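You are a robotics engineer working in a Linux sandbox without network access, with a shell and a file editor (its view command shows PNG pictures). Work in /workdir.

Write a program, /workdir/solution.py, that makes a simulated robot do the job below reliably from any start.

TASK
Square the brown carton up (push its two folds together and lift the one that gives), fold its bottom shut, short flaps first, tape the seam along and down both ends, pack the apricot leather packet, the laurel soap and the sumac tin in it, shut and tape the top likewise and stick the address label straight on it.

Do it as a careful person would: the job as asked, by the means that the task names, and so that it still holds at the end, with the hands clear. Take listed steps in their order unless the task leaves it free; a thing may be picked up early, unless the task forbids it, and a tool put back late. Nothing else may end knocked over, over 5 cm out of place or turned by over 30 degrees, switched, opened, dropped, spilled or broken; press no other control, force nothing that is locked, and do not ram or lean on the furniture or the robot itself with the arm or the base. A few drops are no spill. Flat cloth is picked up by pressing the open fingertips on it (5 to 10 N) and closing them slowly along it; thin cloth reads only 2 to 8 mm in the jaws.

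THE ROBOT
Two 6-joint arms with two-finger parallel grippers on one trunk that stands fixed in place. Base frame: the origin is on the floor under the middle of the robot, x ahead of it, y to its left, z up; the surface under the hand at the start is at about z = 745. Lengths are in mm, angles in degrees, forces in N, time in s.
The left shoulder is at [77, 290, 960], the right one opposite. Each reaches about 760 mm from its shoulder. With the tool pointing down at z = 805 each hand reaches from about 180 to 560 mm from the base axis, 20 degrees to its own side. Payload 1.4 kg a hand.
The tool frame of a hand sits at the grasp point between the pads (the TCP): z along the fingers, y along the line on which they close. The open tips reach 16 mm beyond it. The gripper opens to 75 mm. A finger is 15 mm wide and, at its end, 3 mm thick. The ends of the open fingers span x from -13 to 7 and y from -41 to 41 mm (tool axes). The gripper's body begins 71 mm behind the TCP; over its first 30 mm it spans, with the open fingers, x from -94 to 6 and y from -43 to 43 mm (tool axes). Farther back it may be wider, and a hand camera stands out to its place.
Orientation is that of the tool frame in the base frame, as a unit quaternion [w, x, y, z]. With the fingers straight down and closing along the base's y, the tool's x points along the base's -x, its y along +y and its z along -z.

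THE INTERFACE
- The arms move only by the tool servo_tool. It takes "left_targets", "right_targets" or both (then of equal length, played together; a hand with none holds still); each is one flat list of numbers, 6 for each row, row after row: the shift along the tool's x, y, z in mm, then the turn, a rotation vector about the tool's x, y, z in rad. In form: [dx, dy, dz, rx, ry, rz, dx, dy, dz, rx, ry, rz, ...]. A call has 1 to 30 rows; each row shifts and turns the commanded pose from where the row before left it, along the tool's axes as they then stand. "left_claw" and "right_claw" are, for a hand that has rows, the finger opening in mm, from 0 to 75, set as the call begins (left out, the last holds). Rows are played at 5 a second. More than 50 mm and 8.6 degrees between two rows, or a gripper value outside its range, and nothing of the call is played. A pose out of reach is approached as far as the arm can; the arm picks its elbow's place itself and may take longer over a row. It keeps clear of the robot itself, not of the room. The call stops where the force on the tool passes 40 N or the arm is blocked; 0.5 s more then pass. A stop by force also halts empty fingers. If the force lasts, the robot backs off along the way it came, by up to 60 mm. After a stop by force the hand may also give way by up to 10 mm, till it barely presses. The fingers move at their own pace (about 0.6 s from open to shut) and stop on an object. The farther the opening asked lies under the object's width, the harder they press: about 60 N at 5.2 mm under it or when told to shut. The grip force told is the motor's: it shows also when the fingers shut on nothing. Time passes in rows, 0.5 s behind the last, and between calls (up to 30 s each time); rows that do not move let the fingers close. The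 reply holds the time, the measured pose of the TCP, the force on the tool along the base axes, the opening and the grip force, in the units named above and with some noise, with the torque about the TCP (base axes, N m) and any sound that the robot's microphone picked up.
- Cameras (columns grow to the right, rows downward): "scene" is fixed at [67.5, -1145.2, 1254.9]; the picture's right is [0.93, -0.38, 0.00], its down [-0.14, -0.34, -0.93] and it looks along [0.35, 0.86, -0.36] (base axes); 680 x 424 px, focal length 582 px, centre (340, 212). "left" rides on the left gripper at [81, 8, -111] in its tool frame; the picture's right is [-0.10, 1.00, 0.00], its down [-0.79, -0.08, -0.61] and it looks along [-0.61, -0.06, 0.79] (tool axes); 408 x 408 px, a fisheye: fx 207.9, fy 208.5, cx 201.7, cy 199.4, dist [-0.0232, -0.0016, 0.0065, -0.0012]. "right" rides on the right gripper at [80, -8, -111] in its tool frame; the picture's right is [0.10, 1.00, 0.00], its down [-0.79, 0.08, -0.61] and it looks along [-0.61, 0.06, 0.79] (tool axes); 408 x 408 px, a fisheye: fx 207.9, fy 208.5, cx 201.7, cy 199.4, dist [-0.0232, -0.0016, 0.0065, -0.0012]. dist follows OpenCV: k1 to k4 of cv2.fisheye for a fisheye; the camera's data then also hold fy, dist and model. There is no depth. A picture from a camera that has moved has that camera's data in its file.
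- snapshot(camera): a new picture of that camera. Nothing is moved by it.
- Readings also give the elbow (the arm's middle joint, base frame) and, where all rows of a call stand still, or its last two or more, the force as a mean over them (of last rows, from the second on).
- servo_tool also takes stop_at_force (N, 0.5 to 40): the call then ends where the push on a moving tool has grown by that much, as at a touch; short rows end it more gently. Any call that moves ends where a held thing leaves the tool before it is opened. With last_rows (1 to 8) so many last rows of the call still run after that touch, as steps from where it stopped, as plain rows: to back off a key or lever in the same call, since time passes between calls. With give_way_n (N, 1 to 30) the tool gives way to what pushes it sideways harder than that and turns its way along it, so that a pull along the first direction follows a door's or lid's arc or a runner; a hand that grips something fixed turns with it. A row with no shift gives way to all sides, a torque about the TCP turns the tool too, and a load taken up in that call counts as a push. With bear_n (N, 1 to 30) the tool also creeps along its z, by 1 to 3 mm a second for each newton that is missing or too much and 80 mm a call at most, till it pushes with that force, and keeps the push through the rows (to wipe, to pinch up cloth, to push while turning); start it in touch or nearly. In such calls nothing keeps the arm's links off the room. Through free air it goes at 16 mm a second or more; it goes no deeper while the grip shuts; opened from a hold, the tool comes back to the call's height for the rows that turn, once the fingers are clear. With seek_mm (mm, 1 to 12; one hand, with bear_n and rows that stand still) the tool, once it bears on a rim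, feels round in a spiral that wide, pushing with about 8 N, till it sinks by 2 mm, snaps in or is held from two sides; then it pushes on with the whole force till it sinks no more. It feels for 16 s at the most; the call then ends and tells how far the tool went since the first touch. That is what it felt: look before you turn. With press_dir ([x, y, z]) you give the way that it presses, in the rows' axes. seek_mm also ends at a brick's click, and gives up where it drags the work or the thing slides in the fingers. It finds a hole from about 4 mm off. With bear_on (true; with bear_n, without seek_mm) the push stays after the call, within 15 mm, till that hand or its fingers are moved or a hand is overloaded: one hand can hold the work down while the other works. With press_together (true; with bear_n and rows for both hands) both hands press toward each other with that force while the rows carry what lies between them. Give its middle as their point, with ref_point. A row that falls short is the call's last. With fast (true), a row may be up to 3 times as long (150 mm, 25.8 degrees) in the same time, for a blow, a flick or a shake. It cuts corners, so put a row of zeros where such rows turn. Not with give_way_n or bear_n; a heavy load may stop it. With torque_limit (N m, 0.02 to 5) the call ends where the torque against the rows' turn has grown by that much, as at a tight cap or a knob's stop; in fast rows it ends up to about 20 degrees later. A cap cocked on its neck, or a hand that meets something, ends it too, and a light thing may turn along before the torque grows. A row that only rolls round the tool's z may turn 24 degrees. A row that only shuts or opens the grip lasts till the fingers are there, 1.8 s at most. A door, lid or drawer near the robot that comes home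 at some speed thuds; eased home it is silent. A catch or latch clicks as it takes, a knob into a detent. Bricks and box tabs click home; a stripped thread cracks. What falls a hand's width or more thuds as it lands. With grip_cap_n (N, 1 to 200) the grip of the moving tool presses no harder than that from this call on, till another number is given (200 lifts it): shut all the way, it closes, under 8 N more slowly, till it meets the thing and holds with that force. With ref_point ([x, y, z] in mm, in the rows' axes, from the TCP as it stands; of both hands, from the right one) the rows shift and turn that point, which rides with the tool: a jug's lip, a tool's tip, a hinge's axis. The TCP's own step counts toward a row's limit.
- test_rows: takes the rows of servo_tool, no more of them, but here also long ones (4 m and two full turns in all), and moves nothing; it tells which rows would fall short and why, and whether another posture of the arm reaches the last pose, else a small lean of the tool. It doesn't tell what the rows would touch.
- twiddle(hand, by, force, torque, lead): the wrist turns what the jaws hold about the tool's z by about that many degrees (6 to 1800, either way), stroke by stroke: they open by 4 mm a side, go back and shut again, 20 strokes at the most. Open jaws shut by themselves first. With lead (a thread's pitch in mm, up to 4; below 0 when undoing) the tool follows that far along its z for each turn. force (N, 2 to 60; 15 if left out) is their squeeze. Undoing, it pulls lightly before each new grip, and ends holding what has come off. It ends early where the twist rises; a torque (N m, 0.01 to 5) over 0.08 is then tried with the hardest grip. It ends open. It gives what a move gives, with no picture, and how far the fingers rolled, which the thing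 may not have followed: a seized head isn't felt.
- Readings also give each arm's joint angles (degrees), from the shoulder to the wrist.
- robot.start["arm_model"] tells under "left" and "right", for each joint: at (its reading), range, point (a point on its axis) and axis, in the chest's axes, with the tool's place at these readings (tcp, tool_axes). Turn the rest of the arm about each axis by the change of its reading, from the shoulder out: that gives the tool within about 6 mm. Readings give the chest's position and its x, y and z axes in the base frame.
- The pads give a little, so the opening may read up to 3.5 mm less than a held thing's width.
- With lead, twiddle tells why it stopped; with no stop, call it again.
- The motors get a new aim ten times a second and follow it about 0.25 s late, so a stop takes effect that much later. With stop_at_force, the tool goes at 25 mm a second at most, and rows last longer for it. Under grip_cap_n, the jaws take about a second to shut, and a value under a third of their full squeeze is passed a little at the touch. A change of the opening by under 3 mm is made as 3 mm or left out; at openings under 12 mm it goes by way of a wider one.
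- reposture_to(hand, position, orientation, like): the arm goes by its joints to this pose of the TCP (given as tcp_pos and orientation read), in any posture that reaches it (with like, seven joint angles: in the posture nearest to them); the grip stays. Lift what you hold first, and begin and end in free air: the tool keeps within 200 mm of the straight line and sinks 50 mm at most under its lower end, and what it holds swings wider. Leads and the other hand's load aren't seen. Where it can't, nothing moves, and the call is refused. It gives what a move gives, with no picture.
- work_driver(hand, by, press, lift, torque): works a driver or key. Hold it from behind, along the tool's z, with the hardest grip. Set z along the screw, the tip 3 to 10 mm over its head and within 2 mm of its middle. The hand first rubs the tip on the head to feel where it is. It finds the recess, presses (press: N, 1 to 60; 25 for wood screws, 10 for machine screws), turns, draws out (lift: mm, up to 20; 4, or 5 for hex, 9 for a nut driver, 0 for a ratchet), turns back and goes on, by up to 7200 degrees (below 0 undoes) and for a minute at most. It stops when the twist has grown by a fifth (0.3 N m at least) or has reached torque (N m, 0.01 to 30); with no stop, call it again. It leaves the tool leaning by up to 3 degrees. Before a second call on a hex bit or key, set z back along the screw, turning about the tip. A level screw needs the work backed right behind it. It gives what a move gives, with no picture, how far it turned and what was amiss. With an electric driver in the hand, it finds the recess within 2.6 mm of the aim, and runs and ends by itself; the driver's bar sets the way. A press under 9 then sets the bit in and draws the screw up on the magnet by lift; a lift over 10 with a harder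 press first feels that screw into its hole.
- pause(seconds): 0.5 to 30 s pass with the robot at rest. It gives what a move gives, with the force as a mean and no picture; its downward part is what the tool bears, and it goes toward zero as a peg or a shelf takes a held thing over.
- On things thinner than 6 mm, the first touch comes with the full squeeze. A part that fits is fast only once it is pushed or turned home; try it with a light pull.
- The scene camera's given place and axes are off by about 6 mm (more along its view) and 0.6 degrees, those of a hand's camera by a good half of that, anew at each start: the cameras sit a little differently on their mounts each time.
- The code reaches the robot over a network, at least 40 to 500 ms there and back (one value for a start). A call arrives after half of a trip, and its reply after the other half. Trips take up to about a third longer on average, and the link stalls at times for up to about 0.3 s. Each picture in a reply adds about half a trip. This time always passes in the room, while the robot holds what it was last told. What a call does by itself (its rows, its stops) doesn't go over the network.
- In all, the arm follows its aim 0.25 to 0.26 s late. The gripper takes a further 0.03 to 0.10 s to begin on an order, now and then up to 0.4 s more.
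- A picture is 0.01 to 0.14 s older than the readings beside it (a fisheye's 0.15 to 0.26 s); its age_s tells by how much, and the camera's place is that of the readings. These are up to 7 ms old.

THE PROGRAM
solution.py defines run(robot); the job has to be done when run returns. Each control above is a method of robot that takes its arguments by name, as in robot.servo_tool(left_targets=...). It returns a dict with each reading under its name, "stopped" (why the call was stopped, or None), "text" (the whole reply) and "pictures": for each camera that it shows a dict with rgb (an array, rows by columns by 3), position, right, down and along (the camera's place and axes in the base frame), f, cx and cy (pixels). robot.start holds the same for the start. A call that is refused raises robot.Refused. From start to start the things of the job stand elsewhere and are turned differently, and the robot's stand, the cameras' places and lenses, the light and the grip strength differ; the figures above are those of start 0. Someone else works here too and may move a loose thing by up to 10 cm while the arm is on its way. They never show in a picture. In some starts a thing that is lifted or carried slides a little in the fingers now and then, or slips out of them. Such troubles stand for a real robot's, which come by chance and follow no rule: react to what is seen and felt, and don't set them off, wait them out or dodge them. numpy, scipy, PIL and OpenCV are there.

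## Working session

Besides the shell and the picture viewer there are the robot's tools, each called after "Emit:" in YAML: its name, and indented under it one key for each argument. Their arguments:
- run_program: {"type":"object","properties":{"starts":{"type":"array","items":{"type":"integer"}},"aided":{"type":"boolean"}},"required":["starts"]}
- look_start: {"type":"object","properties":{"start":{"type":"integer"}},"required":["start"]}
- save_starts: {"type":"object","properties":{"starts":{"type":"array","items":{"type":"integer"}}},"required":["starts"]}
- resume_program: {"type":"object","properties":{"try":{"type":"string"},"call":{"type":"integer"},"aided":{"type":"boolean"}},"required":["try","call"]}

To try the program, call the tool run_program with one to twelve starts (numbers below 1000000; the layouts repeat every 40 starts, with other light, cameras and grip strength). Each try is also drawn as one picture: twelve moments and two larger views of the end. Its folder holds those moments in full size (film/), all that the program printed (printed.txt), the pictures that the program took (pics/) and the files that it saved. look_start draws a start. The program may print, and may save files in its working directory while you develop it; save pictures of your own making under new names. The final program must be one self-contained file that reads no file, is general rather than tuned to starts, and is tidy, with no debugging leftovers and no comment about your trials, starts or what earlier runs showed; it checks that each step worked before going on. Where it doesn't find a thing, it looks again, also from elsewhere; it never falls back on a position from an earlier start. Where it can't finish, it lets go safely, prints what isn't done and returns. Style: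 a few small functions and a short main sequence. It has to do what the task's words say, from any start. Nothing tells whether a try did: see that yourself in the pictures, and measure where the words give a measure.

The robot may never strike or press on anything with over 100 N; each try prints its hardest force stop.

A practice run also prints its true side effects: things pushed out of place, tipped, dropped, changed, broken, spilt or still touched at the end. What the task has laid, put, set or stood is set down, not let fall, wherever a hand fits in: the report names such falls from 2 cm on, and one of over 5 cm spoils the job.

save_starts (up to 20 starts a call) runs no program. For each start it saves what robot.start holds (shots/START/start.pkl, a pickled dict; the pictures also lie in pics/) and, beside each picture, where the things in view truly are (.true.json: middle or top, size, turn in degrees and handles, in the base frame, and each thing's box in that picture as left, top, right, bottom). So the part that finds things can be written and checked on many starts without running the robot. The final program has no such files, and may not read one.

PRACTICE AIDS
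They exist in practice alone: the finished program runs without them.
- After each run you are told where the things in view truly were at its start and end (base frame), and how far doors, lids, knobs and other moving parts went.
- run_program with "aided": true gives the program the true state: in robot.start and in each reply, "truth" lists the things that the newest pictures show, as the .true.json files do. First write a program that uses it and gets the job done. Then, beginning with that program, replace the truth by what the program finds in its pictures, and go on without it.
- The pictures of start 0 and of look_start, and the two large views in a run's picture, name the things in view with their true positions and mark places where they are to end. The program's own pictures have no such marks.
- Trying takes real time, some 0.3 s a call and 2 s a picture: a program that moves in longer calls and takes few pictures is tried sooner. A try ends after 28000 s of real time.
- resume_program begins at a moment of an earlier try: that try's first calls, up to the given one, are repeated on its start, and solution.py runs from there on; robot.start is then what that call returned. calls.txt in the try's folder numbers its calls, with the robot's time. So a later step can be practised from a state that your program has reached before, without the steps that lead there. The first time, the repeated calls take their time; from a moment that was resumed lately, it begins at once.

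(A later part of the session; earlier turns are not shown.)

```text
start 75: the program ran to its end; ended at 1028 s after 481 calls; force stops 4, the hardest at 53 N; side effects: none; picture: runs/085_start75/film.png
truly, at the start (base frame, mm): apricot leather packet middle [439.0, 438.0, 760.0], turned -50.0 degrees; brown carton inside top [528.0, 191.0, 823.0], turned -116.0 degrees; laurel soap middle [579.0, -356.0, 766.0], turned 93.0 degrees; sumac tin middle [479.0, -356.0, 763.0], turned 89.0 degrees; address label middle [545.0, 527.0, 825.0], turned -50.0 degrees; brown carton front bottom flap middle [488.0, 211.0, 747.0], turned to 0.0 degrees (shut 90.0, open 0.0); brown carton back bottom flap middle [422.0, 76.0, 756.0], turned to 0.0 degrees (shut 90.0, open 0.0); brown carton left bottom flap middle [507.0, 241.0, 753.0], turned to 0.0 degrees (shut 90.0, open 0.0); brown carton right bottom flap middle [410.0, 43.0, 749.0], turned to -0.0 degrees (shut 90.0, open 0.0); red tape gun middle [518.0, -227.0, 779.0], turned 179.0 degrees; brown carton back wall middle [506.0, 35.0, 756.0], turned to 178.0 degrees (shut 90.0, open 0.0); tape gun tray middle [516.0, -272.0, 751.0], turned 89.0 degrees; brown carton left wall middle [588.0, 201.0, 753.0], turned to 2.0 degrees (shut 90.0, open 0.0); brown carton right wall middle [491.0, 3.0, 749.0], turned to 2.0 degrees (shut 90.0, open 0.0); label tray middle [512.0, 499.0, 751.0], turned -50.0 degrees; brown carton left top flap middle [669.0, 161.0, 753.0], turned to 0.0 degrees (shut 90.0, open 0.0)
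truly, at the end (base frame, mm): brown carton middle [397.0, -89.0, 876.0], turned 14.0 degrees; apricot leather packet middle [439.0, 438.0, 760.0], turned -50.0 degrees; brown carton inside top [379.0, -14.0, 926.0], turned 14.0 degrees; laurel soap middle [587.0, -353.0, 766.0], turned 93.0 degrees; sumac tin middle [486.0, -354.0, 763.0], turned 89.0 degrees; address label middle [545.0, 527.0, 825.0], turned -50.0 degrees; brown carton back bottom flap middle [374.0, 36.0, 960.0], turned to 43.0 degrees (shut 90.0, open 0.0); brown carton front bottom flap middle [390.0, -59.0, 955.0], turned to 53.2 degrees (shut 90.0, open 0.0); brown carton right bottom flap middle [454.0, 5.0, 923.0], turned to 97.5 degrees (shut 90.0, open 0.0); brown carton left bottom flap middle [311.0, -33.0, 925.0], turned to 95.1 degrees (shut 90.0, open 0.0); brown carton back wall middle [367.0, 62.0, 876.0], turned to 92.6 degrees (shut 90.0, open 0.0); brown carton left wall middle [274.0, -40.0, 876.0], turned to 87.4 degrees (shut 90.0, open 0.0); brown carton back top flap middle [368.0, 62.0, 783.0], turned to 0.1 degrees (shut 90.0, open 0.0); brown carton left top flap middle [274.0, -40.0, 787.0], turned to 1.1 degrees (shut 90.0, open 0.0); brown carton front top flap middle [397.0, -88.0, 783.0], turned to 1.0 degrees (shut 90.0, open 0.0); label tray middle [512.0, 499.0, 751.0], turned -50.0 degrees
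truly, parts that move: brown carton front bottom flap turns from 90 (shut) to 0 (open) degrees: 0 at the start, 0 to 90.5 on the way, 53.2 at the end; brown carton back bottom flap turns from 90 (shut) to 0 (open) degrees: 0 at the start, -58.6 to 74.3 on the way, 43 at the end; brown carton left bottom flap turns from 90 (shut) to 0 (open) degrees: 0 at the start, 0 to 156.2 on the way, 95.1 at the end; brown carton right bottom flap turns from 90 (shut) to 0 (open) degrees: -0 at the start, -0 to 160.9 on the way, 97.5 at the end; brown carton back wall turns from 90 (shut) to 0 (open) degrees: 178 at the start, 45 to 178 on the way, 92.6 at the end; brown carton left wall turns from 90 (shut) to 0 (open) degrees: 2 at the start, 2 to 135 on the way, 87.4 at the end; brown carton right wall turns from 90 (shut) to 0 (open) degrees: 2 at the start, 2 to 135 on the way, 87.4 at the end; brown carton left top flap turns from 90 (shut) to 0 (open) degrees: 0 at the start, -0.2 to 1.2 on the way, 1.1 at the end
313 tape: a hand has met something
339 tape: a hand has met something
365 tape: a hand has met something
391 tape: a hand has met something
398 GAVE UP tape
471 Not done: taping its bottom; turning it over; packing it; folding its top shut; taping its top; sticking the label on

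start 73: the program ran to its end; ended at 1822 s after 792 calls; force stops 0; side effects: none; picture: runs/085_start73/film.png
truly, at the start (base frame, mm): apricot leather packet middle [499.0, 406.0, 760.0], turned -94.0 degrees; brown carton inside top [447.0, 76.0, 823.0], turned -82.0 degrees; laurel soap middle [394.0, -248.0, 766.0], turned -98.0 degrees; sumac tin middle [492.0, -268.0, 763.0], turned -102.0 degrees; address label middle [637.0, 397.0, 825.0], turned -94.0 degrees; brown carton left bottom flap middle [403.0, 105.0, 753.0], turned to 0.0 degrees (shut 90.0, open 0.0); brown carton back bottom flap middle [424.0, -78.0, 756.0], turned to 0.0 degrees (shut 90.0, open 0.0); brown carton front bottom flap middle [404.0, 70.0, 747.0], turned to 0.0 degrees (shut 90.0, open 0.0); brown carton right bottom flap middle [433.0, -113.0, 749.0], turned to -0.0 degrees (shut 90.0, open 0.0); brown carton left wall middle [492.0, 118.0, 753.0], turned to 2.0 degrees (shut 90.0, open 0.0); brown carton back wall middle [517.0, -66.0, 756.0], turned to 178.0 degrees (shut 90.0, open 0.0); brown carton right wall middle [522.0, -101.0, 749.0], turned to 2.0 degrees (shut 90.0, open 0.0); brown carton left top flap middle [581.0, 130.0, 753.0], turned to 0.0 degrees (shut 90.0, open 0.0); tape gun tray middle [439.0, -344.0, 751.0], turned -102.0 degrees; brown carton back top flap middle [610.0, -53.0, 756.0], turned to 0.0 degrees (shut 90.0, open 0.0); brown carton right top flap middle [611.0, -88.0, 749.0], turned to -0.0 degrees (shut 90.0, open 0.0)
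truly, at the end (base frame, mm): brown carton middle [466.0, -131.0, 802.0], turned -164.0 degrees; address label middle [431.0, -19.0, 861.0], turned -73.0 degrees; brown carton back top flap middle [428.0, -21.0, 858.0], turned to 90.4 degrees (shut 90.0, open 0.0); brown carton right top flap middle [370.0, -77.0, 851.0], turned to 94.2 degrees (shut 90.0, open 0.0); brown carton front top flap middle [455.0, -94.0, 858.0], turned to 90.4 degrees (shut 90.0, open 0.0); brown carton left top flap middle [513.0, -39.0, 849.0], turned to 98.1 degrees (shut 90.0, open 0.0); brown carton back wall middle [417.0, 15.0, 802.0], turned to 92.5 degrees (shut 90.0, open 0.0); brown carton right wall middle [334.0, -88.0, 802.0], turned to 87.5 degrees (shut 90.0, open 0.0); brown carton left wall middle [549.0, -27.0, 802.0], turned to 87.5 degrees (shut 90.0, open 0.0); label tray middle [594.0, 400.0, 751.0], turned -94.0 degrees; balcony door left sash middle [589.0, 641.0, 1107.0], slid to 0.0 (shut 0.0, open 600.0); label feeder middle [670.0, 395.0, 787.0], turned -94.0 degrees; tape gun tray middle [439.0, -346.0, 751.0], turned -103.0 degrees; carton leaflet middle [777.0, -86.0, 878.0], turned -86.0 degrees; red tape gun middle [429.0, -390.0, 779.0], turned -12.0 degrees
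truly, parts that move: brown carton left bottom flap turns from 90 (shut) to 0 (open) degrees: 0 at the start, 0 to 156 on the way, 89.7 at the end; brown carton back bottom flap turns from 90 (shut) to 0 (open) degrees: 0 at the start, -60.8 to 90.6 on the way, 90 at the end; brown carton front bottom flap turns from 90 (shut) to 0 (open) degrees: 0 at the start, 0 to 90.5 on the way, 90 at the end; brown carton right bottom flap turns from 90 (shut) to 0 (open) degrees: -0 at the start, -0 to 163.4 on the way, 89.7 at the end; brown carton left wall turns from 90 (shut) to 0 (open) degrees: 2 at the start, 2 to 135 on the way, 87.5 at the end; brown carton back wall turns from 90 (shut) to 0 (open) degrees: 178 at the start, 45 to 178 on the way, 92.5 at the end; brown carton right wall turns from 90 (shut) to 0 (open) degrees: 2 at the start, 2 to 135 on the way, 87.5 at the end; brown carton left top flap turns from 90 (shut) to 0 (open) degrees: 0 at the start, -3.5 to 161.1 on the way, 98.1 at the end
783 Done.

start 50: the program ran to its end; ended at 2154 s after 821 calls; force stops 0; side effects: none; picture: runs/085_start50/film.png
truly, at the start (base frame, mm): apricot leather packet middle [448.0, 409.0, 760.0], turned 125.0 degrees; brown carton inside top [376.0, -12.0, 823.0], turned -93.0 degrees; laurel soap middle [427.0, -319.0, 766.0], turned -90.0 degrees; sumac tin middle [527.0, -324.0, 763.0], turned -94.0 degrees; address label middle [335.0, 330.0, 825.0], turned 125.0 degrees; brown carton back bottom flap middle [325.0, -160.0, 756.0], turned to 0.0 degrees (shut 90.0, open 0.0); label feeder middle [308.0, 312.0, 787.0], turned 125.0 degrees; brown carton back wall middle [419.0, -164.0, 756.0], turned to 178.0 degrees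 (shut 90.0, open 0.0); brown carton left bottom flap middle [338.0, 25.0, 753.0], turned to 0.0 degrees (shut 90.0, open 0.0); brown carton front bottom flap middle [332.0, -10.0, 747.0], turned to 0.0 degrees (shut 90.0, open 0.0); brown carton left wall middle [428.0, 21.0, 753.0], turned to 2.0 degrees (shut 90.0, open 0.0); brown carton back top flap middle [513.0, -169.0, 756.0], turned to 0.0 degrees (shut 90.0, open 0.0); label tray middle [370.0, 355.0, 751.0], turned 125.0 degrees; brown carton front top flap middle [520.0, -19.0, 747.0], turned to 0.0 degrees (shut 90.0, open 0.0); brown carton left top flap middle [517.0, 16.0, 753.0], turned to 0.0 degrees (shut 90.0, open 0.0); tape gun tray middle [486.0, -406.0, 751.0], turned -94.0 degrees
truly, at the end (base frame, mm): brown carton middle [487.0, -136.0, 802.0], turned -168.0 degrees; address label middle [455.0, -24.0, 860.0], turned 104.0 degrees; brown carton back top flap middle [457.0, -24.0, 858.0], turned to 90.5 degrees (shut 90.0, open 0.0); brown carton left top flap middle [541.0, -47.0, 850.0], turned to 96.9 degrees (shut 90.0, open 0.0); brown carton front top flap middle [479.0, -99.0, 858.0], turned to 90.4 degrees (shut 90.0, open 0.0); brown carton back wall middle [449.0, 13.0, 802.0], turned to 92.5 degrees (shut 90.0, open 0.0); brown carton left wall middle [577.0, -38.0, 802.0], turned to 87.5 degrees (shut 90.0, open 0.0); brown carton right top flap middle [395.0, -76.0, 848.0], turned to 98.7 degrees (shut 90.0, open 0.0); brown carton right wall middle [359.0, -85.0, 802.0], turned to 87.5 degrees (shut 90.0, open 0.0); carton leaflet middle [726.0, 4.0, 878.0], turned -81.0 degrees; label feeder middle [308.0, 311.0, 787.0], turned 125.0 degrees; label tray middle [370.0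, 355.0, 751.0], turned 125.0 degrees; balcony door left sash middle [539.0, 591.0, 1107.0], slid to 0.0 (shut 0.0, open 600.0); tape gun tray middle [486.0, -406.0, 751.0], turned -94.0 degrees
truly, parts that move: brown carton back bottom flap turns from 90 (shut) to 0 (open) degrees: 0 at the start, -57.9 to 90.5 on the way, 90 at the end; brown carton back wall turns from 90 (shut) to 0 (open) degrees: 178 at the start, 45 to 178 on the way, 92.5 at the end; brown carton left bottom flap turns from 90 (shut) to 0 (open) degrees: 0 at the start, 0 to 154.8 on the way, 89.7 at the end; brown carton front bottom flap turns from 90 (shut) to 0 (open) degrees: 0 at the start, 0 to 90.4 on the way, 90 at the end; brown carton left wall turns from 90 (shut) to 0 (open) degrees: 2 at the start, 2 to 135 on the way, 87.5 at the end; brown carton back top flap turns from 90 (shut) to 0 (open) degrees: 0 at the start, -7.9 to 90.5 on the way, 90.5 at the end; brown carton front top flap turns from 90 (shut) to 0 (open) degrees: 0 at the start, -0.3 to 90.5 on the way, 90.4 at the end; brown carton left top flap turns from 90 (shut) to 0 (open) degrees: 0 at the start, -4.2 to 159.9 on the way, 96.9 at the end
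81 hook_flap: the fingers do not get under the flap
112 hook_flap: the fingers do not get under the flap
813 Done.

start 78: the program ran to its end; ended at 1898 s after 789 calls; force stops 0; side effects: none; picture: runs/085_start78/film.png
truly, at the start (base frame, mm): brown carton middle [394.0, -48.0, 747.0], turned -87.0 degrees; apricot leather packet middle [585.0, 323.0, 760.0], turned 99.0 degrees; brown carton inside top [344.0, -50.0, 823.0], turned -87.0 degrees; laurel soap middle [428.0, -367.0, 766.0], turned -87.0 degrees; sumac tin middle [528.0, -366.0, 763.0], turned -91.0 degrees; address label middle [449.0, 301.0, 825.0], turned 99.0 degrees; label feeder middle [416.0, 296.0, 787.0], turned 99.0 degrees; red tape gun middle [489.0, -495.0, 779.0], turned -1.0 degrees; balcony door left sash middle [589.0, 541.0, 1107.0], slid to 0.0 (shut 0.0, open 600.0); tape gun tray middle [491.0, -451.0, 751.0], turned -91.0 degrees; label tray middle [491.0, 308.0, 751.0], turned 99.0 degrees; brown carton right bottom flap middle [312.0, -237.0, 749.0], turned to -0.0 degrees (shut 90.0, open 0.0); brown carton back bottom flap middle [307.0, -202.0, 756.0], turned to 0.0 degrees (shut 90.0, open 0.0); brown carton right wall middle [402.0, -233.0, 749.0], turned to 2.0 degrees (shut 90.0, open 0.0); brown carton back wall middle [400.0, -198.0, 756.0], turned to 178.0 degrees (shut 90.0, open 0.0); brown carton right top flap middle [492.0, -229.0, 749.0], turned to -0.0 degrees (shut 90.0, open 0.0)
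truly, at the end (base frame, mm): brown carton middle [471.0, -131.0, 802.0], turned -167.0 degrees; address label middle [442.0, -18.0, 860.0], turned 104.0 degrees; brown carton left top flap middle [523.0, -40.0, 851.0], turned to 94.0 degrees (shut 90.0, open 0.0); brown carton back top flap middle [441.0, -19.0, 858.0], turned to 90.6 degrees (shut 90.0, open 0.0); brown carton front top flap middle [462.0, -94.0, 858.0], turned to 90.5 degrees (shut 90.0, open 0.0); brown carton left wall middle [560.0, -31.0, 802.0], turned to 88.6 degrees (shut 90.0, open 0.0); brown carton back wall middle [432.0, 18.0, 802.0], turned to 91.4 degrees (shut 90.0, open 0.0); brown carton right top flap middle [379.0, -72.0, 849.0], turned to 97.2 degrees (shut 90.0, open 0.0); brown carton right wall middle [343.0, -82.0, 802.0], turned to 88.6 degrees (shut 90.0, open 0.0); label feeder middle [416.0, 296.0, 787.0], turned 99.0 degrees; label tray middle [491.0, 308.0, 751.0], turned 99.0 degrees; balcony door left sash middle [589.0, 541.0, 1107.0], slid to 0.0 (shut 0.0, open 600.0); carton leaflet middle [789.0, -165.0, 878.0], turned -89.0 degrees
truly, parts that move: balcony door left sash slides from 0 (shut) to 600 (open) mm: 0 at the start, 0 to 0 on the way, 0 at the end; brown carton right bottom flap turns from 90 (shut) to 0 (open) degrees: -0 at the start, -0 to 157.7 on the way, 89.7 at the end; brown carton back bottom flap turns from 90 (shut) to 0 (open) degrees: 0 at the start, -60.1 to 90.7 on the way, 90 at the end; brown carton right wall turns from 90 (shut) to 0 (open) degrees: 2 at the start, 2 to 135 on the way, 88.6 at the end; brown carton back wall turns from 90 (shut) to 0 (open) degrees: 178 at the start, 45 to 178 on the way, 91.4 at the end; brown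 carton right top flap turns from 90 (shut) to 0 (open) degrees: -0 at the start, -1.4 to 159.6 on the way, 97.2 at the end; brown carton left wall turns from 90 (shut) to 0 (open) degrees: 2 at the start, 2 to 135 on the way, 88.6 at the end; brown carton left top flap turns from 90 (shut) to 0 (open) degrees: 0 at the start, -2.4 to 154.4 on the way, 94 at the end
414 what the left hand held has slipped out
778 Done.

start 66: the program ran to its end; ended at 514 s after 227 calls; force stops 0; side effects: none; picture: runs/085_start66/film.png
truly, at the start (base frame, mm): apricot leather packet middle [477.0, 382.0, 760.0], turned -157.0 degrees; brown carton inside top [400.0, 2.0, 823.0], turned -90.0 degrees; laurel soap middle [385.0, -317.0, 766.0], turned -93.0 degrees; sumac tin middle [485.0, -326.0, 763.0], turned -97.0 degrees; address label middle [531.0, 255.0, 825.0], turned -157.0 degrees; brown carton back bottom flap middle [356.0, -148.0, 756.0], turned to 0.0 degrees (shut 90.0, open 0.0); brown carton left bottom flap middle [360.0, 37.0, 753.0], turned to 0.0 degrees (shut 90.0, open 0.0); brown carton front bottom flap middle [356.0, 2.0, 747.0], turned to 0.0 degrees (shut 90.0, open 0.0); brown carton left wall middle [450.0, 37.0, 753.0], turned to 2.0 degrees (shut 90.0, open 0.0); brown carton back wall middle [450.0, -148.0, 756.0], turned to 178.0 degrees (shut 90.0, open 0.0); label feeder middle [543.0, 225.0, 787.0], turned -157.0 degrees; label tray middle [514.0, 295.0, 751.0], turned -157.0 degrees; brown carton left top flap middle [540.0, 37.0, 753.0], turned to 0.0 degrees (shut 90.0, open 0.0); brown carton back top flap middle [544.0, -148.0, 756.0], turned to 0.0 degrees (shut 90.0, open 0.0); brown carton front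 top flap middle [544.0, 2.0, 747.0], turned to 0.0 degrees (shut 90.0, open 0.0); tape gun tray middle [441.0, -407.0, 751.0], turned -97.0 degrees
truly, at the end (base frame, mm): brown carton middle [440.0, -44.0, 750.0], turned -97.0 degrees; apricot leather packet middle [479.0, 387.0, 760.0], turned -157.0 degrees; brown carton inside top [391.0, -35.0, 827.0], turned -97.0 degrees; laurel soap middle [385.0, -317.0, 766.0], turned -93.0 degrees; sumac tin middle [485.0, -326.0, 763.0], turned -97.0 degrees; address label middle [532.0, 259.0, 825.0], turned -157.0 degrees; red tape gun middle [434.0, -451.0, 779.0], turned -7.0 degrees; tape gun tray middle [441.0, -406.0, 751.0], turned -97.0 degrees; brown carton right wall middle [418.0, -226.0, 770.0], turned to 10.2 degrees (shut 90.0, open 0.0); brown carton back bottom flap middle [334.0, -178.0, 804.0], turned to -28.3 degrees (shut 90.0, open 0.0); brown carton right bottom flap middle [329.0, -215.0, 770.0], turned to -0.4 degrees (shut 90.0, open 0.0); label tray middle [515.0, 299.0, 751.0], turned -157.0 degrees; balcony door left sash middle [589.0, 541.0, 1107.0], slid to 0.0 (shut 0.0, open 600.0); brown carton back wall middle [422.0, -189.0, 786.0], turned to 169.8 degrees (shut 90.0, open 0.0); label feeder middle [545.0, 229.0, 787.0], turned -157.0 degrees; brown carton back top flap middle [516.0, -201.0, 786.0], turned to 0.6 degrees (shut 90.0, open 0.0)
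truly, parts that move: brown carton back bottom flap turns from 90 (shut) to 0 (open) degrees: 0 at the start, -63.2 to 0 on the way, -28.3 at the end; brown carton left bottom flap turns from 90 (shut) to 0 (open) degrees: 0 at the start, 0 to 0.2 on the way, 0.2 at the end; brown carton front bottom flap turns from 90 (shut) to 0 (open) degrees: 0 at the start, 0 to 0.1 on the way, -0 at the end; brown carton left wall turns from 90 (shut) to 0 (open) degrees: 2 at the start, 2 to 32.7 on the way, 10.2 at the end; brown carton back wall turns from 90 (shut) to 0 (open) degrees: 178 at the start, 147.3 to 178 on the way, 169.8 at the end; brown carton left top flap turns from 90 (shut) to 0 (open) degrees: 0 at the start, 0 to 0.2 on the way, 0.2 at the end; brown carton back top flap turns from 90 (shut) to 0 (open) degrees: 0 at the start, 0 to 0.6 on the way, 0.6 at the end; brown carton front top flap turns from 90 (shut) to 0 (open) degrees: 0 at the start, 0 to 0.8 on the way, 0 at the end
112 push_folds: the carton is not square
146 push_folds: the carton is not square
180 push_folds: the carton is not square
214 push_folds: the carton is not square
221 GAVE UP push_folds
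227 Not done: squaring the carton up; folding its bottom shut; taping its bottom; turning it over; packing it; folding its top shut; taping its top; sticking the label on

start 49: the program ran to its end; ended at 660 s after 335 calls; force stops 1, the hardest at 40 N; side effects: none; picture: runs/085_start49/film.png
truly, at the start (base frame, mm): apricot leather packet middle [500.0, 422.0, 760.0], turned -72.0 degrees; brown carton inside top [479.0, 140.0, 823.0], turned -89.0 degrees; laurel soap middle [572.0, -366.0, 766.0], turned 92.0 degrees; sumac tin middle [472.0, -364.0, 763.0], turned 88.0 degrees; address label middle [632.0, 465.0, 825.0], turned -72.0 degrees; red tape gun middle [513.0, -236.0, 779.0], turned 178.0 degrees; tape gun tray middle [510.0, -280.0, 751.0], turned 88.0 degrees; label tray middle [591.0, 452.0, 751.0], turned -72.0 degrees
truly, at the end (base frame, mm): brown carton middle [465.0, 187.0, 747.0], turned -70.0 degrees; apricot leather packet middle [500.0, 422.0, 760.0], turned -72.0 degrees; brown carton inside top [418.0, 170.0, 823.0], turned -70.0 degrees; laurel soap middle [568.0, -361.0, 766.0], turned 93.0 degrees; sumac tin middle [469.0, -366.0, 763.0], turned 89.0 degrees; address label middle [632.0, 465.0, 825.0], turned -72.0 degrees; brown carton left wall middle [446.0, 238.0, 799.0], turned to 40.5 degrees (shut 90.0, open 0.0); brown carton left bottom flap middle [361.0, 207.0, 799.0], turned to 0.0 degrees (shut 90.0, open 0.0); red tape gun middle [499.0, -230.0, 779.0], turned 179.0 degrees; brown carton left top flap middle [530.0, 269.0, 799.0], turned to 0.3 degrees (shut 90.0, open 0.0); tape gun tray middle [504.0, -277.0, 751.0], turned 90.0 degrees; brown carton front bottom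 flap middle [376.0, 154.0, 747.0], turned to 0.0 degrees (shut 90.0, open 0.0); label tray middle [591.0, 452.0, 751.0], turned -72.0 degrees; brown carton back bottom flap middle [419.0, 49.0, 865.0], turned to -26.2 degrees (shut 90.0, open 0.0); brown carton back wall middle [504.0, 80.0, 848.0], turned to 139.5 degrees (shut 90.0, open 0.0); brown carton back top flap middle [592.0, 112.0, 848.0], turned to -0.0 degrees (shut 90.0, open 0.0)
truly, parts that move: brown carton back bottom flap turns from 90 (shut) to 0 (open) degrees: 0 at the start, -58.3 to 0 on the way, -26.2 at the end; brown carton front bottom flap turns from 90 (shut) to 0 (open) degrees: 0 at the start, 0 to 0 on the way, 0 at the end; brown carton right bottom flap turns from 90 (shut) to 0 (open) degrees: -0 at the start, -0 to -0 on the way, -0 at the end; brown carton left bottom flap turns from 90 (shut) to 0 (open) degrees: 0 at the start, 0 to 0 on the way, 0 at the end; brown carton back wall turns from 90 (shut) to 0 (open) degrees: 178 at the start, 45 to 178 on the way, 139.5 at the end; brown carton left wall turns from 90 (shut) to 0 (open) degrees: 2 at the start, 2 to 135 on the way, 40.5 at the end; brown carton back top flap turns from 90 (shut) to 0 (open) degrees: 0 at the start, 0 to 0 on the way, -0 at the end; brown carton front top flap turns from 90 (shut) to 0 (open) degrees: 0 at the start, 0 to 1.3 on the way, 0.6 at the end
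116 hook_flap: a hand has met something
195 push_folds: the carton is not square
210 push_folds: a hand has met something
222 push_folds: the left hand cannot reach [561.  13. 800.]
233 push_folds: the left hand cannot reach [668. -65. 798.]
240 GAVE UP push_folds
246 return_gun: the right hand has no room to work
335 Not done: squaring the carton up; folding its bottom shut; taping its bottom; turning it over; packing it; folding its top shut; taping its top; sticking the label on

start 41: the program ran to its end; ended at 1800 s after 816 calls; force stops 0; side effects: none; picture: runs/085_start41/film.png
truly, at the start (base frame, mm): apricot leather packet middle [505.0, 384.0, 760.0], turned 69.0 degrees; brown carton inside top [400.0, 102.0, 823.0], turned -90.0 degrees; laurel soap middle [369.0, -213.0, 766.0], turned -82.0 degrees; sumac tin middle [468.0, -204.0, 763.0], turned -86.0 degrees; address label middle [376.0, 433.0, 825.0], turned 69.0 degrees; brown carton back bottom flap middle [356.0, -48.0, 756.0], turned to 0.0 degrees (shut 90.0, open 0.0); brown carton right bottom flap middle [360.0, -83.0, 749.0], turned to -0.0 degrees (shut 90.0, open 0.0); brown carton left bottom flap middle [360.0, 137.0, 753.0], turned to 0.0 degrees (shut 90.0, open 0.0); label feeder middle [345.0, 445.0, 787.0], turned 69.0 degrees; brown carton front bottom flap middle [356.0, 102.0, 747.0], turned to 0.0 degrees (shut 90.0, open 0.0); brown carton back wall middle [450.0, -48.0, 756.0], turned to 178.0 degrees (shut 90.0, open 0.0); brown carton left wall middle [450.0, 137.0, 753.0], turned to 2.0 degrees (shut 90.0, open 0.0); brown carton right wall middle [450.0, -83.0, 749.0], turned to 2.0 degrees (shut 90.0, open 0.0); label tray middle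 [416.0, 418.0, 751.0], turned 69.0 degrees; brown carton left top flap middle [540.0, 137.0, 753.0], turned to 0.0 degrees (shut 90.0, open 0.0); brown carton back top flap middle [544.0, -48.0, 756.0], turned to 0.0 degrees (shut 90.0, open 0.0)
truly, at the end (base frame, mm): brown carton middle [457.0, -95.0, 802.0], turned -165.0 degrees; address label middle [425.0, 17.0, 860.0], turned -77.0 degrees; brown carton front top flap middle [447.0, -58.0, 858.0], turned to 90.4 degrees (shut 90.0, open 0.0); brown carton left top flap middle [505.0, -3.0, 851.0], turned to 94.9 degrees (shut 90.0, open 0.0); brown carton back top flap middle [420.0, 15.0, 858.0], turned to 90.5 degrees (shut 90.0, open 0.0); brown carton right top flap middle [362.0, -40.0, 850.0], turned to 97.0 degrees (shut 90.0, open 0.0); brown carton left wall middle [541.0, 8.0, 802.0], turned to 87.4 degrees (shut 90.0, open 0.0); brown carton back wall middle [410.0, 51.0, 802.0], turned to 92.6 degrees (shut 90.0, open 0.0); brown carton right wall middle [326.0, -52.0, 802.0], turned to 87.4 degrees (shut 90.0, open 0.0); label feeder middle [345.0, 445.0, 787.0], turned 69.0 degrees; label tray middle [416.0, 418.0, 751.0], turned 69.0 degrees; tape gun tray middle [435.0, -291.0, 751.0], turned -87.0 degrees; red tape gun middle [428.0, -341.0, 779.0], turned -1.0 degrees; carton leaflet middle [748.0, 156.0, 878.0], turned -78.0 degrees; balcony door left sash middle [589.0, 641.0, 1107.0], slid to 0.0 (shut 0.0, open 600.0)
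truly, parts that move: brown carton back bottom flap turns from 90 (shut) to 0 (open) degrees: 0 at the start, -59.2 to 90.5 on the way, 90 at the end; brown carton right bottom flap turns from 90 (shut) to 0 (open) degrees: -0 at the start, -0.1 to 157.6 on the way, 89.7 at the end; brown carton left bottom flap turns from 90 (shut) to 0 (open) degrees: 0 at the start, 0 to 158 on the way, 89.7 at the end; brown carton front bottom flap turns from 90 (shut) to 0 (open) degrees: 0 at the start, 0 to 90.5 on the way, 90 at the end; brown carton back wall turns from 90 (shut) to 0 (open) degrees: 178 at the start, 45 to 178 on the way, 92.6 at the end; brown carton left wall turns from 90 (shut) to 0 (open) degrees: 2 at the start, 2 to 135 on the way, 87.4 at the end; brown carton right wall turns from 90 (shut) to 0 (open) degrees: 2 at the start, 2 to 135 on the way, 87.4 at the end; brown carton left top flap turns from 90 (shut) to 0 (open) degrees: 0 at the start, -2.8 to 156.2 on the way, 94.9 at the end
807 Done.

start 79: the program ran to its end; ended at 2051 s after 802 calls; force stops 0; side effects: none; picture: runs/085_start79/film.png
truly, at the start (base frame, mm): brown carton middle [448.0, -39.0, 747.0], turned -96.0 degrees; apricot leather packet middle [642.0, 292.0, 760.0], turned 90.0 degrees; brown carton inside top [399.0, -34.0, 823.0], turned -96.0 degrees; laurel soap middle [355.0, -367.0, 766.0], turned -85.0 degrees; sumac tin middle [455.0, -362.0, 763.0], turned -89.0 degrees; address label middle [504.0, 292.0, 825.0], turned 90.0 degrees; brown carton back bottom flap middle [339.0, -178.0, 756.0], turned to 0.0 degrees (shut 90.0, open 0.0); brown carton back wall middle [433.0, -188.0, 756.0], turned to 178.0 degrees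 (shut 90.0, open 0.0); brown carton front bottom flap middle [355.0, -29.0, 747.0], turned to 0.0 degrees (shut 90.0, open 0.0); brown carton left bottom flap middle [362.0, 5.0, 753.0], turned to 0.0 degrees (shut 90.0, open 0.0); brown carton left wall middle [452.0, -4.0, 753.0], turned to 2.0 degrees (shut 90.0, open 0.0); balcony door left sash middle [589.0, 541.0, 1107.0], slid to 0.0 (shut 0.0, open 600.0); brown carton back top flap middle [526.0, -197.0, 756.0], turned to 0.0 degrees (shut 90.0, open 0.0); label feeder middle [471.0, 292.0, 787.0], turned 90.0 degrees; brown carton front top flap middle [541.0, -48.0, 747.0], turned to 0.0 degrees (shut 90.0, open 0.0); brown carton left top flap middle [541.0, -13.0, 753.0], turned to 0.0 degrees (shut 90.0, open 0.0)
truly, at the end (base frame, mm): brown carton middle [460.0, -114.0, 802.0], turned -163.0 degrees; address label middle [417.0, -7.0, 861.0], turned 111.0 degrees; brown carton left top flap middle [505.0, -21.0, 849.0], turned to 97.9 degrees (shut 90.0, open 0.0); brown carton back top flap middle [419.0, -6.0, 858.0], turned to 90.4 degrees (shut 90.0, open 0.0); brown carton front top flap middle [448.0, -77.0, 858.0], turned to 90.4 degrees (shut 90.0, open 0.0); brown carton back wall middle [408.0, 31.0, 802.0], turned to 92.5 degrees (shut 90.0, open 0.0); brown carton left wall middle [540.0, -8.0, 802.0], turned to 87.5 degrees (shut 90.0, open 0.0); brown carton right top flap middle [363.0, -62.0, 851.0], turned to 94.2 degrees (shut 90.0, open 0.0); brown carton right wall middle [327.0, -75.0, 802.0], turned to 87.5 degrees (shut 90.0, open 0.0); label feeder middle [468.0, 295.0, 787.0], turned 88.0 degrees; balcony door left sash middle [589.0, 541.0, 1107.0], slid to 0.0 (shut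 0.0, open 600.0); label tray middle [544.0, 292.0, 751.0], turned 88.0 degrees; carton leaflet middle [758.0, -171.0, 878.0], turned -85.0 degrees
truly, parts that move: brown carton back bottom flap turns from 90 (shut) to 0 (open) degrees: 0 at the start, -59.7 to 90.6 on the way, 90 at the end; brown carton back wall turns from 90 (shut) to 0 (open) degrees: 178 at the start, 45 to 178 on the way, 92.5 at the end; brown carton front bottom flap turns from 90 (shut) to 0 (open) degrees: 0 at the start, 0 to 90.5 on the way, 90 at the end; brown carton left bottom flap turns from 90 (shut) to 0 (open) degrees: 0 at the start, 0 to 158.8 on the way, 89.7 at the end; brown carton left wall turns from 90 (shut) to 0 (open) degrees: 2 at the start, 2 to 135 on the way, 87.5 at the end; balcony door left sash slides from 0 (shut) to 600 (open) mm: 0 at the start, 0 to 0 on the way, 0 at the end; brown carton back top flap turns from 90 (shut) to 0 (open) degrees: 0 at the start, -8 to 90.4 on the way, 90.4 at the end; brown carton front top flap turns from 90 (shut) to 0 (open) degrees: 0 at the start, -1.4 to 90.5 on the way, 90.4 at the end
795 Done.

start 53: the program ran to its end; ended at 1786 s after 755 calls; force stops 0; side effects: none; picture: runs/085_start53/film.png
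truly, at the start (base frame, mm): apricot leather packet middle [555.0, 328.0, 760.0], turned 111.0 degrees; brown carton inside top [395.0, 10.0, 823.0], turned -108.0 degrees; laurel soap middle [347.0, -355.0, 766.0], turned -84.0 degrees; sumac tin middle [446.0, -349.0, 763.0], turned -88.0 degrees; address label middle [427.0, 278.0, 825.0], turned 111.0 degrees; brown carton back bottom flap middle [307.0, -118.0, 756.0], turned to 0.0 degrees (shut 90.0, open 0.0); brown carton right bottom flap middle [299.0, -153.0, 749.0], turned to -0.0 degrees (shut 90.0, open 0.0); brown carton back wall middle [396.0, -147.0, 756.0], turned to 178.0 degrees (shut 90.0, open 0.0); label feeder middle [396.0, 266.0, 787.0], turned 111.0 degrees; brown carton right wall middle [385.0, -181.0, 749.0], turned to 2.0 degrees (shut 90.0, open 0.0); brown carton left bottom flap middle [368.0, 56.0, 753.0], turned to 0.0 degrees (shut 90.0, open 0.0); brown carton front bottom flap middle [353.0, 24.0, 747.0], turned to 0.0 degrees (shut 90.0, open 0.0); brown carton back top flap middle [485.0, -177.0, 756.0], turned to 0.0 degrees (shut 90.0, open 0.0); brown carton right top flap middle [470.0, -209.0, 749.0], turned to -0.0 degrees (shut 90.0, open 0.0); brown carton left wall middle [454.0, 28.0, 753.0], turned to 2.0 degrees (shut 90.0, open 0.0); label tray middle [467.0, 294.0, 751.0], turned 111.0 degrees
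truly, at the end (base frame, mm): brown carton middle [465.0, -128.0, 802.0], turned -167.0 degrees; address label middle [434.0, -16.0, 860.0], turned 106.0 degrees; brown carton back top flap middle [433.0, -17.0, 858.0], turned to 90.5 degrees (shut 90.0, open 0.0); brown carton right top flap middle [372.0, -70.0, 848.0], turned to 98.8 degrees (shut 90.0, open 0.0); brown carton front top flap middle [457.0, -91.0, 858.0], turned to 90.4 degrees (shut 90.0, open 0.0); brown carton back wall middle [424.0, 20.0, 802.0], turned to 92.5 degrees (shut 90.0, open 0.0); brown carton right wall middle [336.0, -80.0, 802.0], turned to 87.5 degrees (shut 90.0, open 0.0); brown carton left top flap middle [517.0, -39.0, 850.0], turned to 96.5 degrees (shut 90.0, open 0.0); brown carton left wall middle [553.0, -28.0, 802.0], turned to 87.5 degrees (shut 90.0, open 0.0); label feeder middle [396.0, 266.0, 787.0], turned 111.0 degrees; label tray middle [467.0, 294.0, 751.0], turned 111.0 degrees; balcony door left sash middle [589.0, 541.0, 1107.0], slid to 0.0 (shut 0.0, open 600.0); carton leaflet middle [744.0, -181.0, 878.0], turned -92.0 degrees
truly, parts that move: brown carton back bottom flap turns from 90 (shut) to 0 (open) degrees: 0 at the start, -58.5 to 90.6 on the way, 90 at the end; brown carton right bottom flap turns from 90 (shut) to 0 (open) degrees: -0 at the start, -0 to 163.6 on the way, 89.7 at the end; brown carton back wall turns from 90 (shut) to 0 (open) degrees: 178 at the start, 45 to 178 on the way, 92.5 at the end; brown carton right wall turns from 90 (shut) to 0 (open) degrees: 2 at the start, 2 to 135 on the way, 87.5 at the end; brown carton left bottom flap turns from 90 (shut) to 0 (open) degrees: 0 at the start, 0 to 156.9 on the way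, 89.7 at the end; brown carton front bottom flap turns from 90 (shut) to 0 (open) degrees: 0 at the start, 0 to 90.5 on the way, 90 at the end; brown carton back top flap turns from 90 (shut) to 0 (open) degrees: 0 at the start, -8 to 90.5 on the way, 90.5 at the end; brown carton right top flap turns from 90 (shut) to 0 (open) degrees: -0 at the start, -1.5 to 162.1 on the way, 98.8 at the end
748 Done.
```

```bash
cd /workdir; cat src/f_square.py
```

```text
# ---------------------------------------------------------------- squaring the carton up

def facing(C, bearing, tilt, roll=0):
    """A hand's orientation, with its bearing counted from the way the lying carton's top points."""
    return C[:3, :3] @ hand(90 + bearing, tilt, roll)


def at_edge(C, tilt, v, z, opening=28):
    """The right hand with its lower fingertip at the near edge of the flat carton C."""
    R = facing(C, np.clip(-70 - heading(C[:3, 0]), 0, 15), tilt, -90)
    return tip(at(C, [115, v, z]), R, y=-np.sign(R[2, 1]) * (opening / 2 + 1.5))


def at_flap(C, dip, radius, corner, bent=None):
    """The right hand on the upper long flap, when that is bent up and the walls have opened to the corner angle."""
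    p = [-35, -55.5, 9] + rx(bent or -dip) @ [0, -radius, 0] + ry(-corner) @ [150, 0, 0]
    return tip(at(C, p), C[:3, :3] @ rx(-dip) @ rz(25) @ hand(90, 90, -90))


def on_flat(C, z):
    """The left hand on the middle of the flat carton."""
    p = at(C, [52, 13, z])
    return tip(p, facing(C, -25, max(25, tilt_for("left", p))))


def at_left_fold(C, u, z, lean, v=0):
    return tip(at(C, [u, v, z]), C[:3, :3] @ ry(-lean) @ hand(90, 10))


def on_left_wall(C, corner, height):
    u, _, z = [-110, 0, BOARD] + ry(-corner) @ [15, 0, BOARD + height]
    return at_left_fold(C, u, z, 14, -40)


def at_right_fold(C, corner, lean, slide=0.0):
    R = C[:3, :3] @ ry(-lean) @ hand(90, np.interp(lean, [12, 40], [15, 32]))
    edge = [110 + slide + BOARD * np.sin(np.radians(corner)), 5, BOARD + 2] + ry(-corner) @ [150, 0, 0]
    return pose(at(C, edge) - R @ [-1, 4.5, -2], R)


def see_flat(bot):
    C = bot.known["carton"]
    views = [peek(bot, side, at(C, [u, -20, 0]), 300) for side, u in zip(SIDES, (-30, 190))]
    C, score, quality = find(views, "carton", near=C[:2, 3], reach=(330, 400))
    dbg("flat", C[:2, 3], heading(C[:3, 0]).round(), round(score, 2), round(quality, 2))
    if score < 0.8 or quality < 0.35:
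        raise Trouble("the flat carton is not to be seen")
    return note(bot, "carton", C)


def handiness(bot, C):
    """The least room that the flat carton and the hands that open it would have at C."""
    poses = {"left": [on_flat(C, 50), at_left_fold(C, -126, 12, 5), on_left_wall(C, 2, 0)],
             "right": [at_edge(C, 44, -145, 0), at_edge(C, 44, -145, 32), at_flap(C, 48, 98, 2, -29),
                       at_flap(C, 48, 40, 48), at_right_fold(C, 13, 10, 14), at_right_fold(C, 148, 40, 135)]}
    rim = at(C, outline(THINGS["carton"][3][:1])[0])
    return min(bot.spaces(rim, ("table", "carton")).min() + 4,
               *[bot.ease(side, [T], ("table", "carton", other(side))) for side in SIDES for T in poses[side]])


def roomy_place(bot, C):
    """The place near C where the flat carton can best be opened."""
    def worth(T):
        return min(handiness(bot, T), 20) - np.dot(gap(C, T), (0.02, 0.05))

    rng, best = np.random.default_rng(0), pose([465, C[1, 3], TABLE], rz(-82))
    most = worth(best)
    for scale in np.geomspace(40, 4, 300):
        T = moved(best, rng.normal(0, scale * np.array([0.6, 1, 0.25, 0])))
        most, best = max((most, best), (worth(T), T), key=lambda pair: pair[0])
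    dbg("roomy", best[:2, 3], heading(best[:3, 0]).round(), round(handiness(bot, best)), "now", round(handiness(bot, C)))
    return best


def slide_flat(bot, C, to):
    """Presses on the flat carton with both hands and slides it."""
    def hands(T, z):
        places = zip(SIDES, at(T, [[-30, 0, z], [190, 0, z]]), at(C, [[-30, 0, z], [190, 0, z]]))
        return {side: tip(p, hand(bot.arm[side].bearing(first) / 2, max(15, tilt_for(side, p))), x=4)
                for side, p, first in places}

    bot.meet(**hands(C, 50), claws=(50, 50))
    bot.move(**hands(C, 11), speed=60)
    bot.move(**hands(C, 11), left_push=-4 * UP, right_push=-4 * UP, hold=1)
    ways = {side: hands(to, 0)[side][:3, 3] - T[:3, 3] for side, T in hands(C, 0).items()}
    drag = {side + "_push": 1.6 * way / max(np.linalg.norm(way), 15) - 4 * UP for side, way in ways.items()}
    bot.move(**hands(blend(C, to, 0.15), 11), **drag, speed=30)
    beyond = shifted(to, 12 * unit(sum(ways.values())))
    bot.move(**hands(beyond, 11), speed=40, hold=2)
    bot.move(**hands(beyond, 11), left_push=0 * UP, right_push=0 * UP, hold=1)
    bot.move(**hands(beyond, 60), left_claw=0, right_claw=0)
    note(bot, "carton", to)


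def lay_out(bot):
    """Slides the flat carton to where both hands can work on it."""
    bot.meet(REST, REST, (0, 0))
    C = see_flat(bot)
    to = roomy_place(bot, C)
    for _ in range(4):
        now = handiness(bot, C)
        if now > min(handiness(bot, to) - 5, 10) or now > -4 and gap(C, to)[0] < 15:
            break
        slide_flat(bot, C, to)
        C = see_flat(bot)
    return C


def easiest(bot, angles, poses):
    """The first of the angles at which the right hand gets through its poses with ease, else the best."""
    return max(angles, key=lambda angle: min(bot.ease("right", poses(angle), ("table", "carton", "left")), 6))


def hook_flap(bot):
    """Hooks a finger under the upper long flap where it overhangs, pinches it and bends it up."""
    def bent(angle):
        _, v, height = rx(-angle) @ [0, -68, 0]
        return at_edge(C, min(tilt, 90 - angle), v - 55.5, z + 6 + height, 4)

    C, right = lay_out(bot), bot.arm["right"]
    tilt = easiest(bot, (48, 44, 40, 36), lambda tilt: [at_edge(C, tilt, -143, z) for z in (32, -2)])
    edge = functools.partial(at_edge, C, tilt)
    bot.meet(on_flat(C, 50), edge(-143, 32), (50, 28))
    bot.move(left=on_flat(C, 22), right=edge(-143, 12))
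    bot.move(left=on_flat(C, 9), right=edge(-143, -2), speed=30)
    bot.move(left=on_flat(C, 9), right=edge(-143, -2), left_push=-20 * UP, right_push=-2 * UP, hold=2)
    z = right.true()[2, 3] - edge(-143, 0)[2, 3]
    bot.move(right=[edge(-142, z + 2), edge(-126, z + 2)], right_push=0 * UP, speed=20)
    bot.move(right=edge(-123, z + 7), right_push=6 * C[:3, 1], speed=10)
    bot.move(right=edge(-123, z + 12, 4), right_claw=0, right_push=4 * C[:3, 1] + 2 * UP, speed=15, hold=3)
    dbg("tilt", tilt, "z", z, "width", right.width)
    for angle in (15, 30, 45, 60):
        if 2 < right.width < 8.5:
            bot.move(right=bent(angle), right_push=5 * C[:3, :3] @ rx(-angle) @ UP, speed=15)
    caught = 2 < right.width < 8.5
    snap(bot, "bent")
    bot.move(right=bent(32 if caught else 3), right_push=0 * UP, speed=40)
    bot.grip("right", 20)
    bot.move(left=on_flat(C, 50), right=back(right.goal, 35), left_push=0 * UP, speed=60)
    if not caught:
        raise Trouble("the fingers do not get under the flap")
    bot.known.update(corner=2, bent=-29)


def lift_wall(bot):
    """Lifts the upper wall by its bent flap while the left hand rides on the left wall, so that the folds give."""
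    C, start, bent = (bot.known[key] for key in ("carton", "corner", "bent"))
    if start > 7:
        return
    dip = easiest(bot, (44, 48, 52, 56), lambda dip: [at_flap(C, dip, 98, start, bent), at_flap(C, dip, 40, 46)])
    left, right = functools.partial(on_left_wall, C), functools.partial(at_flap, C, dip)
    bot.meet(left(start, 35), right(98, start, bent), (0, 36))
    bot.move(left=left(start, 0), right=right(58, start, bent), speed=40)
    bot.move(left=left(start, -2), right=right(40, start), left_push=-8 * UP, speed=30)
    if bot.grip("right", 0, 5) > 1.5:
        for corner in (15, 30, 46):
            normal = C[:3, :3] @ ry(-corner) @ UP
            bot.move(left=left(corner, -2), right=right(40, corner), left_push=-8 * normal, right_push=3.5 * normal,
                     speed=30)
        snap(bot, "lifted")
    bot.move(left=left(18, 0), right=right(40, 18), left_push=0 * UP, right_push=0 * UP, speed=40)
    bot.grip("right", 30)
    bot.move(left=left(18, 50), right=back(bot.arm["right"].goal, 50), speed=60)
    note_tube(bot, C, 10)
    see_tube(bot)
    if bot.known["corner"] <= 7:
        raise Trouble("the carton stays flat")


def tube_parts(C, corner, bent):
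    return panels(tube(C, corner), (0, 0, bent, 0), (0, 0, 0, 0), corner)


def note_tube(bot, C, corner, bent=None):
    bot.known.update(carton=C, corner=corner, bent=bent or bot.known["bent"])
    bot.room["carton"] = tube_parts(C, corner, bot.known["bent"])


def see_tube(bot, spread=8):
    """Measures where the carton lies on its front wall, how far it is open and how far its flap is bent."""
    def measure(C, corner):
        x, quality = fit(views, lambda x: tube_parts(moved(C, x), corner + x[4], bent + x[5]),
                         (spread, spread, spread / 2, 2, spread / 2, 8))
        return quality, moved(C, x * [1, 1, 1, 0, 0, 0]), corner + x[4], bent + x[5]

    C, corner, bent = (bot.known[key] for key in ("carton", "corner", "bent"))
    views = [peek(bot, side, at(tube(C, corner), [u, 0, 90]), 300) for side, u in zip(SIDES, (-60, 60))]
    best = measure(C, corner)
    for guess in (corner, 10, 30, 55, 85):
        if best[0] < 0.36:
            found = measure(search(views, C, tube_parts(np.eye(4), guess, bent))[0], guess)
            best = max(best, found, key=lambda result: result[0])
    if best[0] < 0.3:
        raise Trouble("the carton is not to be seen")
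    note_tube(bot, *best[1:])


def push_folds(bot):
    """Pushes the two folds together and lifts the right one over, far enough for the walls to stay square."""
    C, start, arm = bot.known["carton"], bot.known["corner"], bot.arm["left"]
    left, right = functools.partial(at_left_fold, C), functools.partial(at_right_fold, C)
    if abs(start - 90) < 9:
        return
    bot.meet(left(-126, 40, 5), shifted(right(start, 10, 14), 45 * UP), (0, 0))
    arm.carry(contact=(-1, 0, 16))
    bot.move(left=left(-124, -4, 5), right=right(start, 10, 12), left_push=-UP, speed=40, hold=2)
    floor = at(inv(C) @ arm.true(), arm.contact)[2]
    dbg("floor", floor)
    bot.move(left=left(-114, floor, 5), right=right(start, 10), left_push=0 * UP, speed=20)
    for corner, force, z, lean, over, slide in ((start + 2, 7, 0, 5, 10, 0), (22, 9, 0, 5, 12, 0), (40, 7, 1, 5, 18, 0),
                                                (62, 5.3, 9, 12, 28, 0), (76, 5, 12, 24, 33, 65), (92, 4.7, 12, 35, 38, 135)):
        if corner > start:
            push = force * C[:3, :3] @ unit(ry(-corner) @ [150, 0, 0] + [220, 0, 0])
            down = (z > 5) * force / np.tan(np.radians(corner))
            bot.move(left=left(slide - 113, floor + z, lean), right=right(corner, over, slide),
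                     left_push=push * [1, 1, 0] - down * UP, right_push=-push, speed=40)
            note_tube(bot, C @ pose([slide, 0, 0]), max(start, 0.6 * corner))
    bot.move(left=left(slide - 113, floor + z, 35), right=right(96, 40, slide), left_push=0 * UP,
             right_push=-3.5 * C[:3, 0] - 8 * UP, speed=10)
    bot.move(left=[left(slide - 150, 50, 35), left(slide - 270, 190, 25)])
    arm.carry()
    for corner, side, down in ((110, 1.8, 8), (130, 1, 7), (148, 0, 6)):
        bot.move(right=right(corner, 40, slide), right_push=-side * C[:3, 0] - down * UP, speed=40, hold=2)
    bot.robot.pause(seconds=4)
    snap(bot, "over")
    bot.move(right=[right(corner, 40, slide) for corner in (130, 110, 90)], right_push=0 * UP, speed=60)
    bot.move(right=shifted(right(90, 30, slide + 30), 30 * UP))
    note_tube(bot, C @ pose([slide - 20, 0, 0]), 89)
    see_tube(bot, 16)
    if abs(bot.known["corner"] - 90) >= 9:
        raise Trouble("the carton is not square")
```

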